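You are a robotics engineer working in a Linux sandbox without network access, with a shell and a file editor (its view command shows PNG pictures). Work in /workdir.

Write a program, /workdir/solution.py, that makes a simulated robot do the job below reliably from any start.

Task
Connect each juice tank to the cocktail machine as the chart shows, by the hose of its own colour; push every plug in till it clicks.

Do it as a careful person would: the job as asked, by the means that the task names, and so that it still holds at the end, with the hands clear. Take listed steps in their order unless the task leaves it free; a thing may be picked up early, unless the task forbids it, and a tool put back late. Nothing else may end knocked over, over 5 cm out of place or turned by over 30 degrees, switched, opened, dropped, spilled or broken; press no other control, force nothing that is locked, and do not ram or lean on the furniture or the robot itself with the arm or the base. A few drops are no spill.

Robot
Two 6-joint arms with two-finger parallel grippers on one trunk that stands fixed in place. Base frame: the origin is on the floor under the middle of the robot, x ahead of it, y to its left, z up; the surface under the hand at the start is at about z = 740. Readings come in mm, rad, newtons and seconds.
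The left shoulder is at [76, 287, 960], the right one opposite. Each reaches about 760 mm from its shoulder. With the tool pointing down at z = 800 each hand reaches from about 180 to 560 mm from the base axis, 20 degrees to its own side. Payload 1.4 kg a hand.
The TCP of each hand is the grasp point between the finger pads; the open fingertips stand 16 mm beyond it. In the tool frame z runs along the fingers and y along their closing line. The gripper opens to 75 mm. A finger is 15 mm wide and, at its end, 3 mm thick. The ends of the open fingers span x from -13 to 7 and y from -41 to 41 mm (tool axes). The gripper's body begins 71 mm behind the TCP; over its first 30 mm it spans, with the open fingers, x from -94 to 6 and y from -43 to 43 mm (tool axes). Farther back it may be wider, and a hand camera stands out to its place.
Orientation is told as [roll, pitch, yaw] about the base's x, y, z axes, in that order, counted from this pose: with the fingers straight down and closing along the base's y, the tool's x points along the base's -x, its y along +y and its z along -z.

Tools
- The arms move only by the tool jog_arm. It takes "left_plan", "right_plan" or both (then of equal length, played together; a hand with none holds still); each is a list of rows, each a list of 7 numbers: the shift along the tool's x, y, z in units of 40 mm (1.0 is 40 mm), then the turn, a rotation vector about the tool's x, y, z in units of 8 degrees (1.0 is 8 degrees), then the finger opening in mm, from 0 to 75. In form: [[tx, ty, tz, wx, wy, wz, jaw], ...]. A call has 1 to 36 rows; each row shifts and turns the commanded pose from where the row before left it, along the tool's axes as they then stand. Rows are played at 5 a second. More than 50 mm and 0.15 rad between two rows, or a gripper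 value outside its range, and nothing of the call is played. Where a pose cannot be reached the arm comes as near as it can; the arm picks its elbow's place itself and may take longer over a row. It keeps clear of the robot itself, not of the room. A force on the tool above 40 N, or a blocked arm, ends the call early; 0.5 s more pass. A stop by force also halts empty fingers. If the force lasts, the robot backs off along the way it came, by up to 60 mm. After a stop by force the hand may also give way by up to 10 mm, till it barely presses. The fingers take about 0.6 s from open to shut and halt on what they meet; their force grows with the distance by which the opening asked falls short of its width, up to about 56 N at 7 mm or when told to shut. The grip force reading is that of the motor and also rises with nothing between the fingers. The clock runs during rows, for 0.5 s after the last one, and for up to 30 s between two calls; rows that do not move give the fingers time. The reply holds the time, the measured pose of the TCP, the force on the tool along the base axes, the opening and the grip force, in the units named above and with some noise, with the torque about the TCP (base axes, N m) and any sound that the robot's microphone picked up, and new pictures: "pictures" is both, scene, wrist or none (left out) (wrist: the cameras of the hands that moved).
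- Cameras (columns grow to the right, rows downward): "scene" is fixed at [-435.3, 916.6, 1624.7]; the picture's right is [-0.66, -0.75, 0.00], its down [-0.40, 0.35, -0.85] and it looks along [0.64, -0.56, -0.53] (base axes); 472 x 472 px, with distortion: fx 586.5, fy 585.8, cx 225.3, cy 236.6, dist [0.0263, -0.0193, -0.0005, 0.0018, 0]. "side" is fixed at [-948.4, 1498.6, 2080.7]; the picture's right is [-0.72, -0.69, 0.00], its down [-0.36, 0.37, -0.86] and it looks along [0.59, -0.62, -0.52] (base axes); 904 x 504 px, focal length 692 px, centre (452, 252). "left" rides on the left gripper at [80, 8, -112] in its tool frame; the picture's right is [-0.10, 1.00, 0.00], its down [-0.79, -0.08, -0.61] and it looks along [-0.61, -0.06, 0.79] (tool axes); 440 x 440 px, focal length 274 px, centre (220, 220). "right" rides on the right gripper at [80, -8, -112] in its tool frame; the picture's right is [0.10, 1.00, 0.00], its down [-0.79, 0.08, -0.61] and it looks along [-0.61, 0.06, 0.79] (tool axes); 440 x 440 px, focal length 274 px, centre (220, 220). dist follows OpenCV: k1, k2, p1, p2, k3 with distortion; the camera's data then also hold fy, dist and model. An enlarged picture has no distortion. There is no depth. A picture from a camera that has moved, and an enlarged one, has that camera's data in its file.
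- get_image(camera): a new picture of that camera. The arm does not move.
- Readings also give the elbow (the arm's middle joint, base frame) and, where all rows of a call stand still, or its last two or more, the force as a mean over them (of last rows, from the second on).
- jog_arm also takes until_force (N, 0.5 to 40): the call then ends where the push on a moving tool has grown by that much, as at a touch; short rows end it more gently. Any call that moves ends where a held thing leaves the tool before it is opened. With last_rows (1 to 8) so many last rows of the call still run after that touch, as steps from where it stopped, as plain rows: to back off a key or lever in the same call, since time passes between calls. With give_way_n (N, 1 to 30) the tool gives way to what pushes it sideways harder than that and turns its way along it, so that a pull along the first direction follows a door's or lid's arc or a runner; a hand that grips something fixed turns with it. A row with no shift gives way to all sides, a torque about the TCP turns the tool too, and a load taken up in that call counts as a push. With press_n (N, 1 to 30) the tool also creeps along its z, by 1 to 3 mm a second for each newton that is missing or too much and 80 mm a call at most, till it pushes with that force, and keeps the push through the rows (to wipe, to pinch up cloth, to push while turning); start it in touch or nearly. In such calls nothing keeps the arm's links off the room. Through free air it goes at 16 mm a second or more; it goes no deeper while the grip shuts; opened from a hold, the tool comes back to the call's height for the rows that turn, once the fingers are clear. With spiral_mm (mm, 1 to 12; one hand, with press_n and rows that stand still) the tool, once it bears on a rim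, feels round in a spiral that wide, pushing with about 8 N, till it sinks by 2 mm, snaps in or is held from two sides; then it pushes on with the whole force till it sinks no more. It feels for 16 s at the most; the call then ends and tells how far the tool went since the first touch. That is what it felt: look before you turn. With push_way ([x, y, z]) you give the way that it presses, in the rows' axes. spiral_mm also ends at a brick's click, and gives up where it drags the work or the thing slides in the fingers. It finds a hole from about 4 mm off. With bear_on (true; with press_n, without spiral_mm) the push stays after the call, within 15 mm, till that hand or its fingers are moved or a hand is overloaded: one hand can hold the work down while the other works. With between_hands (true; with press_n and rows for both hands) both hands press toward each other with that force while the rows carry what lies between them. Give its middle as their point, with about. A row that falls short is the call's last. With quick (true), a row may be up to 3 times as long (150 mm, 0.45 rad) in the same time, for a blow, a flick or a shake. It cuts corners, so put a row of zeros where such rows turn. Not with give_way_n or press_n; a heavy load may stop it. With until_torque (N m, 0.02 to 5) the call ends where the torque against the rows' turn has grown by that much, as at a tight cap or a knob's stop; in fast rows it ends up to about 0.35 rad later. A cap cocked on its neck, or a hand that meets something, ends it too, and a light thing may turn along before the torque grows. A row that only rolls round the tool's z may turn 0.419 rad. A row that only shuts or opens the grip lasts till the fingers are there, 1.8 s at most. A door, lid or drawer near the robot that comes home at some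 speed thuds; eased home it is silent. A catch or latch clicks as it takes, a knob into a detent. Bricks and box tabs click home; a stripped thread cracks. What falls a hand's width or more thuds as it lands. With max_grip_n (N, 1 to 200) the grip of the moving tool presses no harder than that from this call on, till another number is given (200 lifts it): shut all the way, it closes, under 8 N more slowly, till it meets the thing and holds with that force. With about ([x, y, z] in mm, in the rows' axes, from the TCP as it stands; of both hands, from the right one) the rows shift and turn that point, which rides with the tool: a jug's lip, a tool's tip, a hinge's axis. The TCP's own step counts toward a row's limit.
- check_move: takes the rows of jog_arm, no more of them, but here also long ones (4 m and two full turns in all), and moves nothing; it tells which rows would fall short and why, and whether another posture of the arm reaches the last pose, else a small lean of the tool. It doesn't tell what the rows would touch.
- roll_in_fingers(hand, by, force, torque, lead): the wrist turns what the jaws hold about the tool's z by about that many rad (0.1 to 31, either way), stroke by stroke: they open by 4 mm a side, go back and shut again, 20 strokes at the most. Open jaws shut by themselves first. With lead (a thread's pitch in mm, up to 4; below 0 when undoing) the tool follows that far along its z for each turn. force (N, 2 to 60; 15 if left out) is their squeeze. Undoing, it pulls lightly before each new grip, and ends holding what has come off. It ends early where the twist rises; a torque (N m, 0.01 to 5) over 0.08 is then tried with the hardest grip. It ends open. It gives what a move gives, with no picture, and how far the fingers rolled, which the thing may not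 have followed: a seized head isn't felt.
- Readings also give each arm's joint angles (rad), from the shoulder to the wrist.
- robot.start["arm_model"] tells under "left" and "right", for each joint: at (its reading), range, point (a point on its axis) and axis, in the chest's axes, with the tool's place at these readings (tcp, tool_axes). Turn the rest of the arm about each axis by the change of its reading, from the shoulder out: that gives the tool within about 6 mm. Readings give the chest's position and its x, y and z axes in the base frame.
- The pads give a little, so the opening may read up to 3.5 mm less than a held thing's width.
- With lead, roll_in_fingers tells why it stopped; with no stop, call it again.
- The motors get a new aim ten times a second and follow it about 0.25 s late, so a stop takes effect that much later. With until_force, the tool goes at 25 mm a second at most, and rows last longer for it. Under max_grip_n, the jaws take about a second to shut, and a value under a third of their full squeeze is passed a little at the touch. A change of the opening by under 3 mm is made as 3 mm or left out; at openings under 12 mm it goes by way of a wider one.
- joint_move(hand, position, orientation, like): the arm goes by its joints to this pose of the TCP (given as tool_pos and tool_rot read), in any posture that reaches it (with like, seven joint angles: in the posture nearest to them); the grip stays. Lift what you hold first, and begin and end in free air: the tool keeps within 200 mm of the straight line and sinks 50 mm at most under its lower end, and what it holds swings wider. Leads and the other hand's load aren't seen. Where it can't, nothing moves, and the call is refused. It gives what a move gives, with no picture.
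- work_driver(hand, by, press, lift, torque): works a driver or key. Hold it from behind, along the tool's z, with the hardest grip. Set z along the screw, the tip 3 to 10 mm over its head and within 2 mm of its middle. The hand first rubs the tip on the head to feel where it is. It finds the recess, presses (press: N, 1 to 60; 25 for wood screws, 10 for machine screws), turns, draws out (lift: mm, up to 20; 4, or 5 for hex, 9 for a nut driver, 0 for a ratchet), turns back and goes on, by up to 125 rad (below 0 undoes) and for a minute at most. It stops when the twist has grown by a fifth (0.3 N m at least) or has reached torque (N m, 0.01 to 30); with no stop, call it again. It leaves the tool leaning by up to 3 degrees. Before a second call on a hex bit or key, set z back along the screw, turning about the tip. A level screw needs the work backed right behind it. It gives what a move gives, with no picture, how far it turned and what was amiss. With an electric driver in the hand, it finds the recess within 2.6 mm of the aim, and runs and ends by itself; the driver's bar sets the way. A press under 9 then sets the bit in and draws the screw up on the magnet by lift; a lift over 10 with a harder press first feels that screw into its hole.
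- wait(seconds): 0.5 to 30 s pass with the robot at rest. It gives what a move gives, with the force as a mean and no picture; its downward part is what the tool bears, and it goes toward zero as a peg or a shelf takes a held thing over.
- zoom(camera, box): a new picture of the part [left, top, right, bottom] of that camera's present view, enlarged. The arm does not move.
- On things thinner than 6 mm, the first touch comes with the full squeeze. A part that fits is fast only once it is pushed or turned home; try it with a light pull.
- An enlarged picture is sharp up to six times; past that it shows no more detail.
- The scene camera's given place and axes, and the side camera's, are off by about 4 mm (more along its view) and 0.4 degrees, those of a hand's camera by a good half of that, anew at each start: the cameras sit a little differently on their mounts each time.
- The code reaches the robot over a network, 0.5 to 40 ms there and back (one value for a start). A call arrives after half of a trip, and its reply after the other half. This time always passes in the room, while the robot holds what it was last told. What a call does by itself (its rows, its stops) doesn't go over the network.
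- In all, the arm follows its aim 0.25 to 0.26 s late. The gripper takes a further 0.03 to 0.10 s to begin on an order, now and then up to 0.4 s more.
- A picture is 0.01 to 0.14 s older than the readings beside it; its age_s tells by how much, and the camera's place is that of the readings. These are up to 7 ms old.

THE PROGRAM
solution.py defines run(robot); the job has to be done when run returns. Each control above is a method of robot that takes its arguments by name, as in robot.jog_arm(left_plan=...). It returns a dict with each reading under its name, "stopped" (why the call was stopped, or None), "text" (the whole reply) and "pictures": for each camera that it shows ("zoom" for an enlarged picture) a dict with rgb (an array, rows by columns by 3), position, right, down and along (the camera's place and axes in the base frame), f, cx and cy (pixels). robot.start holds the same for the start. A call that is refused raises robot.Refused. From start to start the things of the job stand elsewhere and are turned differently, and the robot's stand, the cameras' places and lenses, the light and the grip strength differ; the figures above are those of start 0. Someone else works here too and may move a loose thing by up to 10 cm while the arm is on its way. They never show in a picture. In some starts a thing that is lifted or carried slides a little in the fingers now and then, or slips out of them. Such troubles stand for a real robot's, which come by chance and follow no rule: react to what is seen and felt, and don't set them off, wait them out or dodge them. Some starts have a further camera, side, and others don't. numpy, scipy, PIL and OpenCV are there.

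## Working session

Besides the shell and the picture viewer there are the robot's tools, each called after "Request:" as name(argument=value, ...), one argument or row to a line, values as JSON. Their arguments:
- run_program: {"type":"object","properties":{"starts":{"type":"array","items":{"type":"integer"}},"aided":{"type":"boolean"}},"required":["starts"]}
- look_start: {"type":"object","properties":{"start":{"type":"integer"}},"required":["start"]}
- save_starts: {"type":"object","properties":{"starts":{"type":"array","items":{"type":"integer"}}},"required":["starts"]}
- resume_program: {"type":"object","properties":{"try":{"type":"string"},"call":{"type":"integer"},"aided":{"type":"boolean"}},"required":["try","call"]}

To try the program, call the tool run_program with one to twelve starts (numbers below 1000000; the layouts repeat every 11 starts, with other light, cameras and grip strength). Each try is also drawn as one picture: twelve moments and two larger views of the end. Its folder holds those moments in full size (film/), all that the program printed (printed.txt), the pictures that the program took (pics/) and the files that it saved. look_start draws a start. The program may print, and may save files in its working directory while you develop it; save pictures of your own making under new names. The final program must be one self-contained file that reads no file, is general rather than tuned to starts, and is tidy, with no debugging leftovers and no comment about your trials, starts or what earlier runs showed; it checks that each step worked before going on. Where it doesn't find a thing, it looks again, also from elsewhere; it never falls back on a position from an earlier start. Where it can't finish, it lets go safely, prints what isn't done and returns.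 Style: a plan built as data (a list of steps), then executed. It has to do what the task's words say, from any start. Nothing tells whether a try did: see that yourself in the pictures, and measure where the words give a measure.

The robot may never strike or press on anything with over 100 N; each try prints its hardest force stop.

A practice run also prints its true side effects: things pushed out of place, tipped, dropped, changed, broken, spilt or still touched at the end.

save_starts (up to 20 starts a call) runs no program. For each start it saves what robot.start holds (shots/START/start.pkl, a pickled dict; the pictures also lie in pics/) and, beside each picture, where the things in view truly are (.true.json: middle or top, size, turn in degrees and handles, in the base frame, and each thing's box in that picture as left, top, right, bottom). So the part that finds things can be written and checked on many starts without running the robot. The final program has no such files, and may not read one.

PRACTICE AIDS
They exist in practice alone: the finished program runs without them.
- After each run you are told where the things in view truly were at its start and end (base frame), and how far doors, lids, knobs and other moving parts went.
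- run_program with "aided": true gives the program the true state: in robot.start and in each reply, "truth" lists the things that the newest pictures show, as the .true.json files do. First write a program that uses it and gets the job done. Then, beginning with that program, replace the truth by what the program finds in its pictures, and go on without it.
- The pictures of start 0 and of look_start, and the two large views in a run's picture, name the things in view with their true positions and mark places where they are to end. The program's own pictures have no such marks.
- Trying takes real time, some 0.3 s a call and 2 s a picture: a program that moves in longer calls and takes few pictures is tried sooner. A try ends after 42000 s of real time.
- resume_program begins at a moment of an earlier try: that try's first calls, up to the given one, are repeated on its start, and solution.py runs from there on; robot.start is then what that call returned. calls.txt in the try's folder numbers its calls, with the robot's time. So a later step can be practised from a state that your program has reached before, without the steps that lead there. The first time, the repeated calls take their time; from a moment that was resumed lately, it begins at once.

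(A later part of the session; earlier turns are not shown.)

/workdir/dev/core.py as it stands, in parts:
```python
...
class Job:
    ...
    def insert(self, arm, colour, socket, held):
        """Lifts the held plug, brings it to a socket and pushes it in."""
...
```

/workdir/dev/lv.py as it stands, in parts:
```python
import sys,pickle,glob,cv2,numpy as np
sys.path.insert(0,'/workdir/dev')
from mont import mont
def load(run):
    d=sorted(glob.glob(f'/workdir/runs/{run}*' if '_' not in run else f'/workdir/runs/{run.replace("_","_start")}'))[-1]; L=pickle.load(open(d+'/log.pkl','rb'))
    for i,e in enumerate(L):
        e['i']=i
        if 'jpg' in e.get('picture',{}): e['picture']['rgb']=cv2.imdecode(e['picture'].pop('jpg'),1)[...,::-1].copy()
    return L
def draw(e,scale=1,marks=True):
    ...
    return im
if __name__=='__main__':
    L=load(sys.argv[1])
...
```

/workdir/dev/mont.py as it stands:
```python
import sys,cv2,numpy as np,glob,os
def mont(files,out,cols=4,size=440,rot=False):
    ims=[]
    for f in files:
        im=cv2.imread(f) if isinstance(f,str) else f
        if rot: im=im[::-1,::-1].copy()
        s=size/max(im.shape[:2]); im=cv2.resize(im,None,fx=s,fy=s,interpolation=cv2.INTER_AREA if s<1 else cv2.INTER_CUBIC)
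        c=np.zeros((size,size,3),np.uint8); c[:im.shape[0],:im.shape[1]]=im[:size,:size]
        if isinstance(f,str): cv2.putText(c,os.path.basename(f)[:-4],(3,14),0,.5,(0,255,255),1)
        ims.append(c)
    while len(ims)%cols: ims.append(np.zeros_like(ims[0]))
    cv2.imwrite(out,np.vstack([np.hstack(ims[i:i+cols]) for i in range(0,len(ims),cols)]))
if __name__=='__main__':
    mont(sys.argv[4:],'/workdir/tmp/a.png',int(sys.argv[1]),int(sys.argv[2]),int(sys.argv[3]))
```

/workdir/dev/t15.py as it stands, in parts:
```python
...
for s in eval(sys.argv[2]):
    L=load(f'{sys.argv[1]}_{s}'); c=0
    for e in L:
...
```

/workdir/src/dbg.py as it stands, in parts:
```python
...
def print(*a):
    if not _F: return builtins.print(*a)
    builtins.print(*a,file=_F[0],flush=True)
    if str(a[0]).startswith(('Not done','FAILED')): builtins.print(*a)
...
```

View /workdir/tmp/a.png

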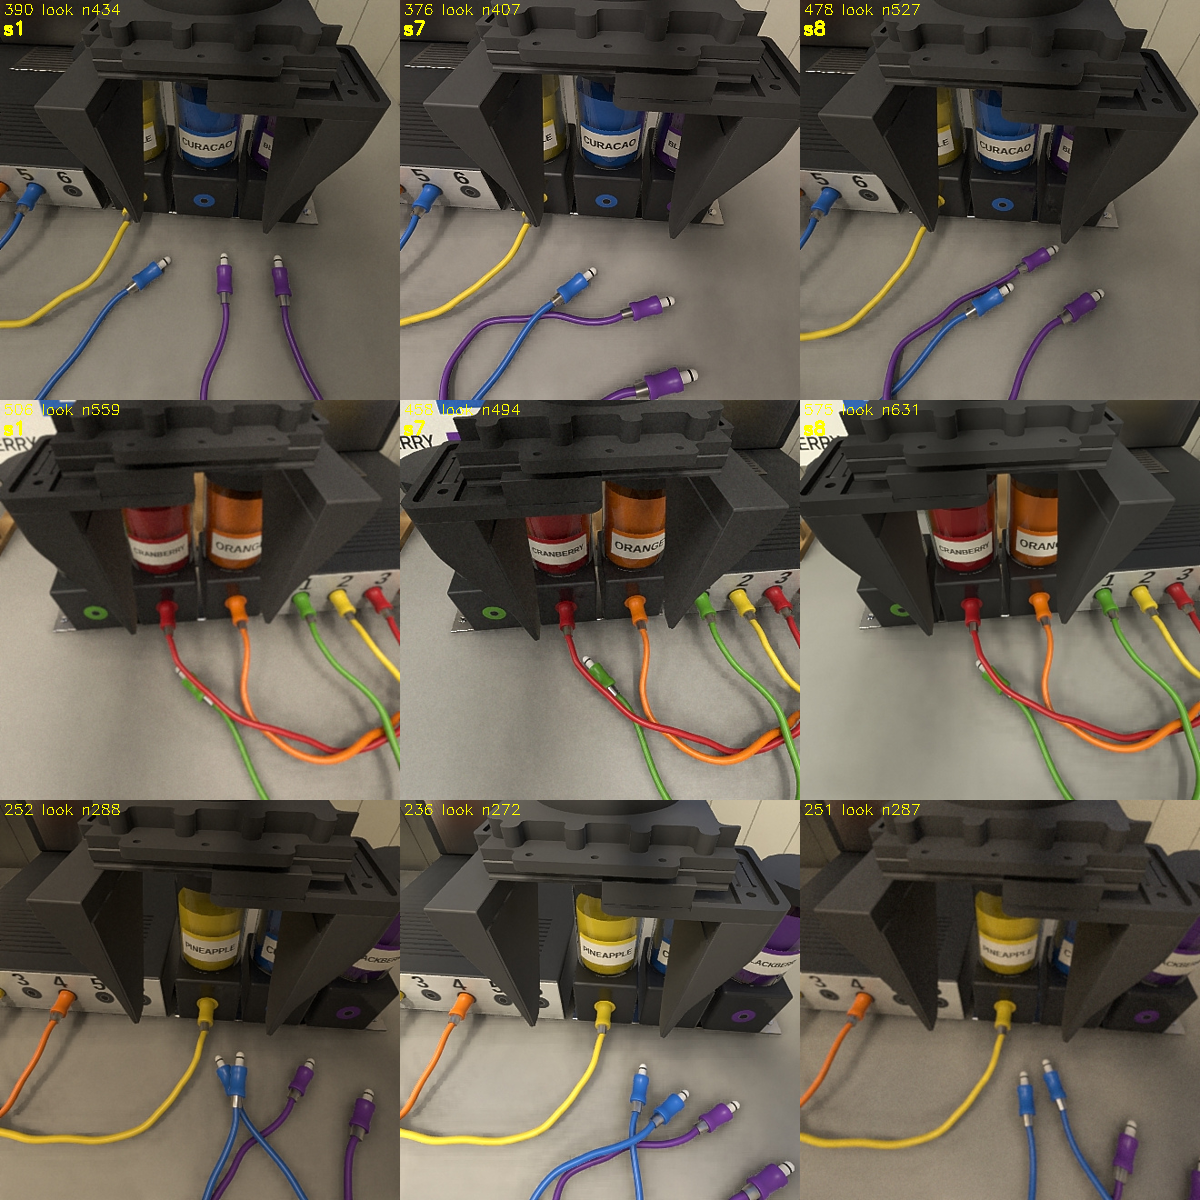

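```bash
cd /workdir; cat > dev/top.py <<'EOF'
# top.py RUN_START "[(n0,n1),...]" : top-down mosaics of the looks between those calls
import sys
sys.path.insert(0,'/workdir/dev')
from lv import *
def top(P,yr=(520,-520),xr=(10,-300),res=1.0):
    Y,X=np.meshgrid(np.arange(yr[0],yr[1],-res),np.arange(xr[0],xr[1],-res)); W=np.stack([X,Y,np.full_like(X,6.),np.ones_like(X)],-1)
    out=np.zeros(X.shape+(3,),np.uint8); best=np.zeros(X.shape)
    for e in P:
        p=e['picture']; c=W@np.linalg.inv(e['cam']).T; z=np.maximum(c[...,2],1)
        u=(p['f']*c[...,0]/z+p['cx']-.5).astype('f4'); v=(p['f']*c[...,1]/z+p['cy']-.5).astype('f4')
        h=cv2.dilate(np.unpackbits(e['hidden']).reshape(p['rgb'].shape[:2]),np.ones((9,9)))
        ok=(u>1)&(u<438)&(v>1)&(v<438)&(cv2.remap(h,u,v,0)==0)
        q=ok*e['cam'][2,3]/np.linalg.norm(c[...,:3],axis=-1)**2
        m=q>best; out[m]=cv2.remap(p['rgb'],u,v,1)[...,::-1][m]; best[m]=q[m]
    return out
if __name__=='__main__':
    ims=[]
    for s in eval(sys.argv[2]):
        L=load(f'{sys.argv[1]}_{s}')
        for a,b in eval(sys.argv[3]):
            im=top([e for e in L if e['tag']=='look' and a<=e['n']<=b and e['cam'][2,3]>200 and e.get('located')],res=1.25); cv2.putText(im,f's{s} {a}-{b}',(3,240),0,.5,(0,255,255),1); ims.append(im)
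    cv2.imwrite('/workdir/tmp/a.png',np.vstack(ims))
EOF
python3 dev/lv.py 017_0 4 330 0 "[e for e in P if e['tag']=='look' and (e['cam'][2,3]>200 and 36<e['n']<175 or 95<e['n']<100)][:12]"
```

```text
(no output)
```

View /workdir/tmp/a.png

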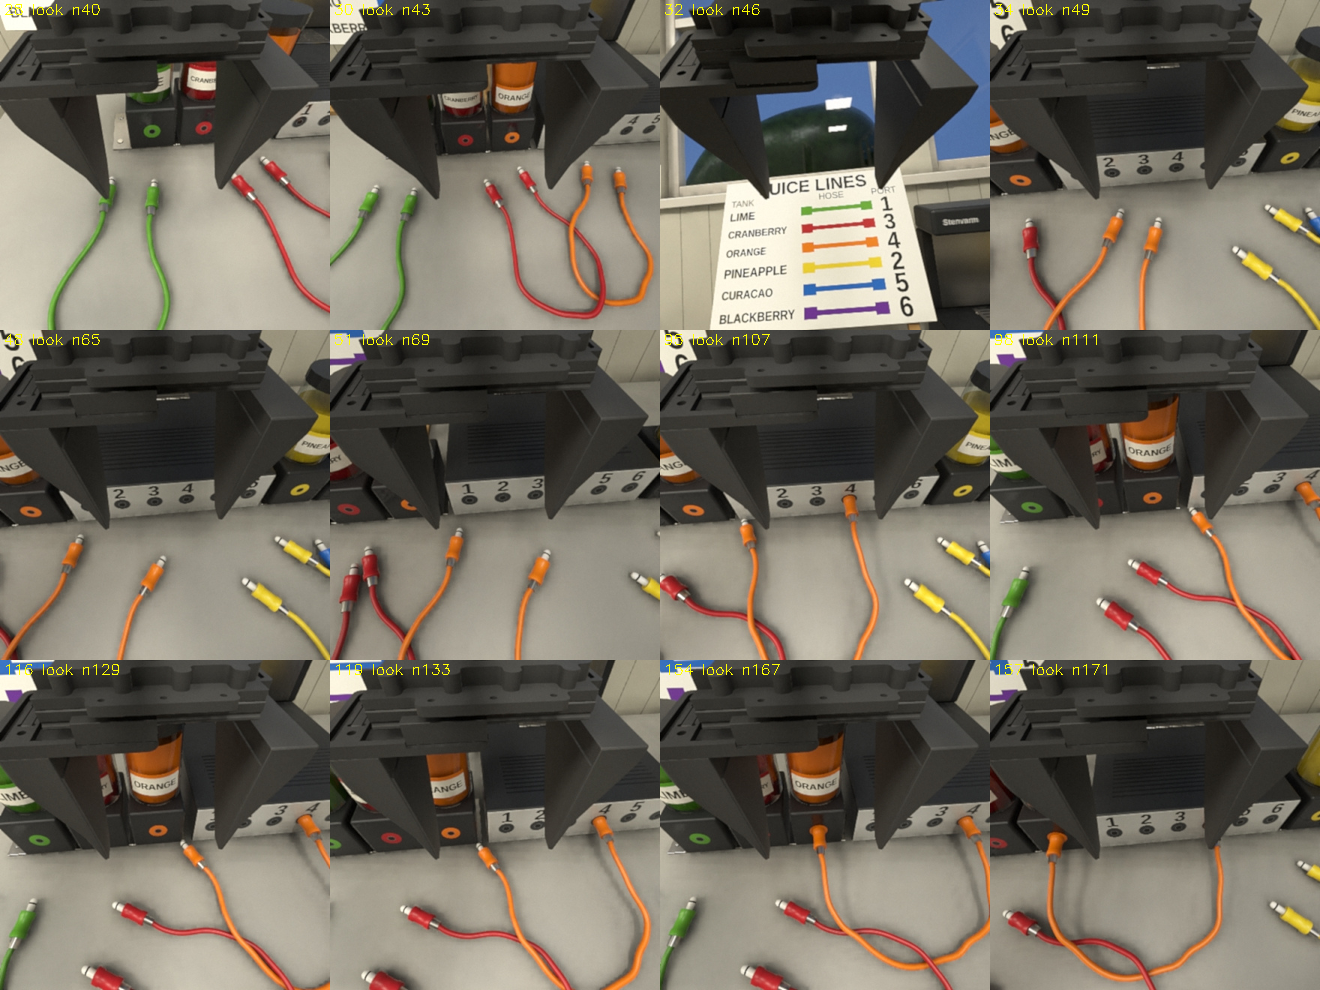

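```bash
cd /workdir; python3 - <<'EOF'
import sys
sys.path.insert(0,'/workdir/dev')
from top import *
ims=[]
for s in range(11):
    L=load(f'017_{s}')
    P=[e for e in L if e['tag']=='look' and e['n']<=50 and e['cam'][2,3]>200 and e['cam'][2,2]<-.7]
    im=top([e for e in P if e.get('located') or True],yr=(480,-480),res=1.4); cv2.putText(im,f's{s}',(3,210),0,.6,(0,255,255),2); ims.append(im)
    if s==0: print([(e['n'],e.get('located')) for e in P])
ims.append(ims[0]*0)
cv2.imwrite('tmp/a.png',np.vstack([np.hstack(ims[i:i+2]) for i in range(0,12,2)]))
EOF
ls tmp/*.png dev
```

```text
[(10, None), (19, None), (22, None), (31, None), (40, None), (43, None), (49, True)]
tmp/a.png
tmp/all_left.png
tmp/all_right.png
tmp/all_scene.png
tmp/b.png
tmp/c.png

dev:
ba.py
ba2.py
base0.py
core.py
e1.py
e2.py
e3.py
e4.py
e5.py
e6.py
ed.py
ex.py
feat.py
k.sh
kin.py
lv.py
mont.py
multi.py
s.sh
t1.py
t10.py
t11.py
t12.py
t13.py
t14.py
t15.py
t16.py
t2.py
t3.py
t4.py
t5.py
t6.py
t7.py
t8.py
t9.py
top.py
```

View /workdir/tmp/a.png

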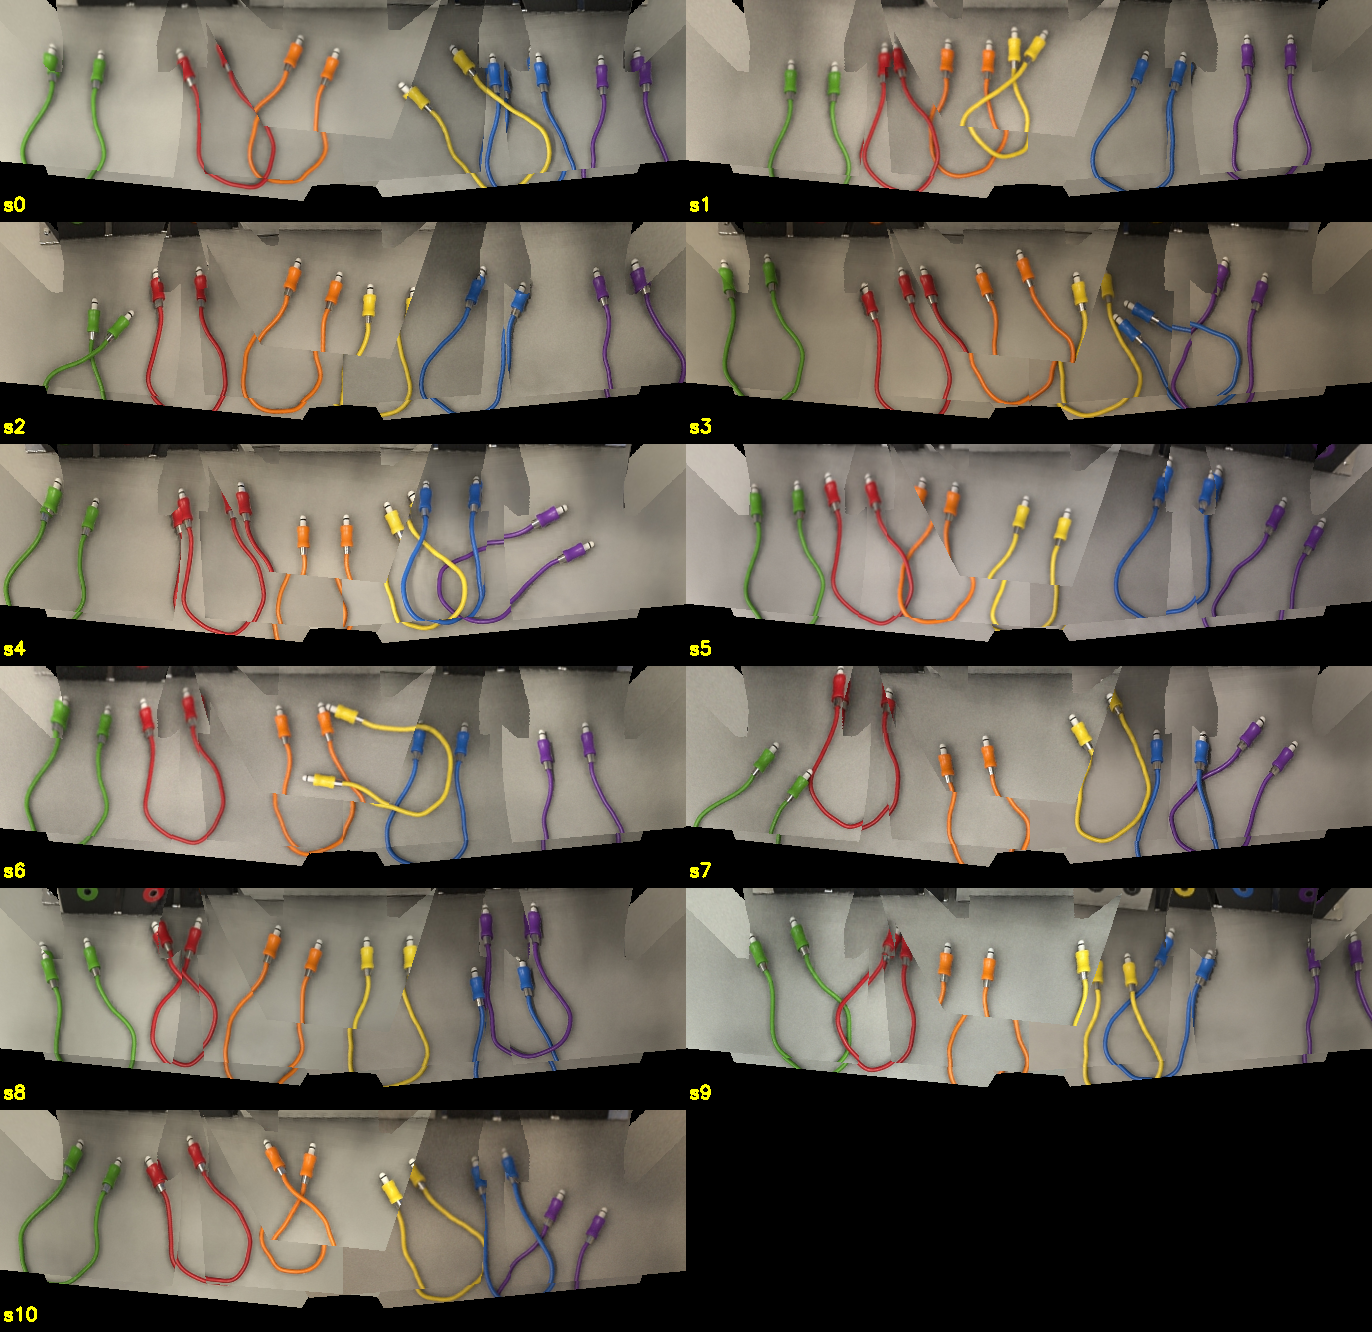

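```bash
cd /workdir; sed -n 124,131p runs/017_start3/dbg.txt | cut -c1-130; sed -n 139,144p runs/017_start8/dbg.txt | cut -c1-130; grep -h "^  held" runs/017_start*/dbg.txt | tr -d '[]' | awk '{if($2*$2>4||$4*$4>3||$6*$6>16||$8<0.5)print FILENAME,$0}' | cut -c1-70; python3 - <<'EOF'
import sys
sys.path.insert(0,'/workdir/dev')
from lv import *
ims=[]
from collections import Counter
C=Counter()
for s in range(11):
    L=load(f'017_{s}')
    for e in L:
        if e['tag']=='jog': C[str(e['reply'].get('heard'))]+=1
    if s==3: ims+=[draw(e,.75,1) for e in L if 'picture' in e and 370<e['n']<384][-4:]
    if s==8: ims+=[draw(e,.75,1) for e in L if 'picture' in e and 410<e['n']<432][-4:]
print(C)
mont(ims,'tmp/a.png',4,330)
EOF
```

```text
  hover [-85.57 225.37   8.74] 5 1 0.85 True hand 3 46 [-1.93  0.   13.61]
  down n373 [-92.9 219.6  18.9] p46 F [-1.  1.  3.] o 27.0 [-4.1 -1.   0.7] 2.5
  shut n374 [-92.4 219.8  19.4] p47 F [-0.  1.  2.] o 15.5
  held [-0.91  0.02  0.04  0.   -0.81 -0.67] 0.6 True [0.69 0.4  0.29]
  laid n380 [-108.1  297.6   20.4] p46 F [-1. -0.  5.] o 15.5
Trying again: the red plug doesn't sit well in the fingers.
  scan 22 True []
  scan 248 True [('g', -68, 398, -7, 1.0), ('g', -63, 341, -7, 1.0), ('r', -114, 232, -37, 1.0), ('r', -102, 298, 11, 1.0)]
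  hover [-102.91 -223.49    8.9 ] -5 1 0.91 True hand -4 46 [-1.97  0.   13.57]
  down n418 [-115.3 -222.5   16.2] p45 F [-0.  1.  2.] o 27.0 [ 1.  -0.2 -0.8] -0.2
  shut n419 [-114.5 -221.6   16.8] p46 F [0. 1. 2.] o 15.4
  held [-0.45  1.   -0.33  0.   -7.14 -0.11] 0.3 True [-0.7   0.19  0.37]
  laid n425 [ -93.  -307.4   21.4] p46 F [-3.  0.  9.] o 15.4
Trying again: the blue plug doesn't sit well in the fingers.
-   held  0.41  0.57 -0.11  0.    5.66  1.38 0.5 True -0.71 -0.09 -0.7
-   held  0.32  0.52 -0.81 -0.    6.61 -0.02 0.34 True -2.52 -0.3  -0.
-   held -0.18  3.52 -2.17 -0.    2.11  0.8  0.21 True -2.49 -0.28 -0.
-   held  0.83  0.39  2.73  0.    6.17 -0.13 0.83 True 0.74 0.26 0.93
-   held -0.45  1.   -0.33  0.   -7.14 -0.11 0.3 True -0.7   0.19  0.3
Counter({'None': 3401, 'snap': 63, 'thud': 1})
```

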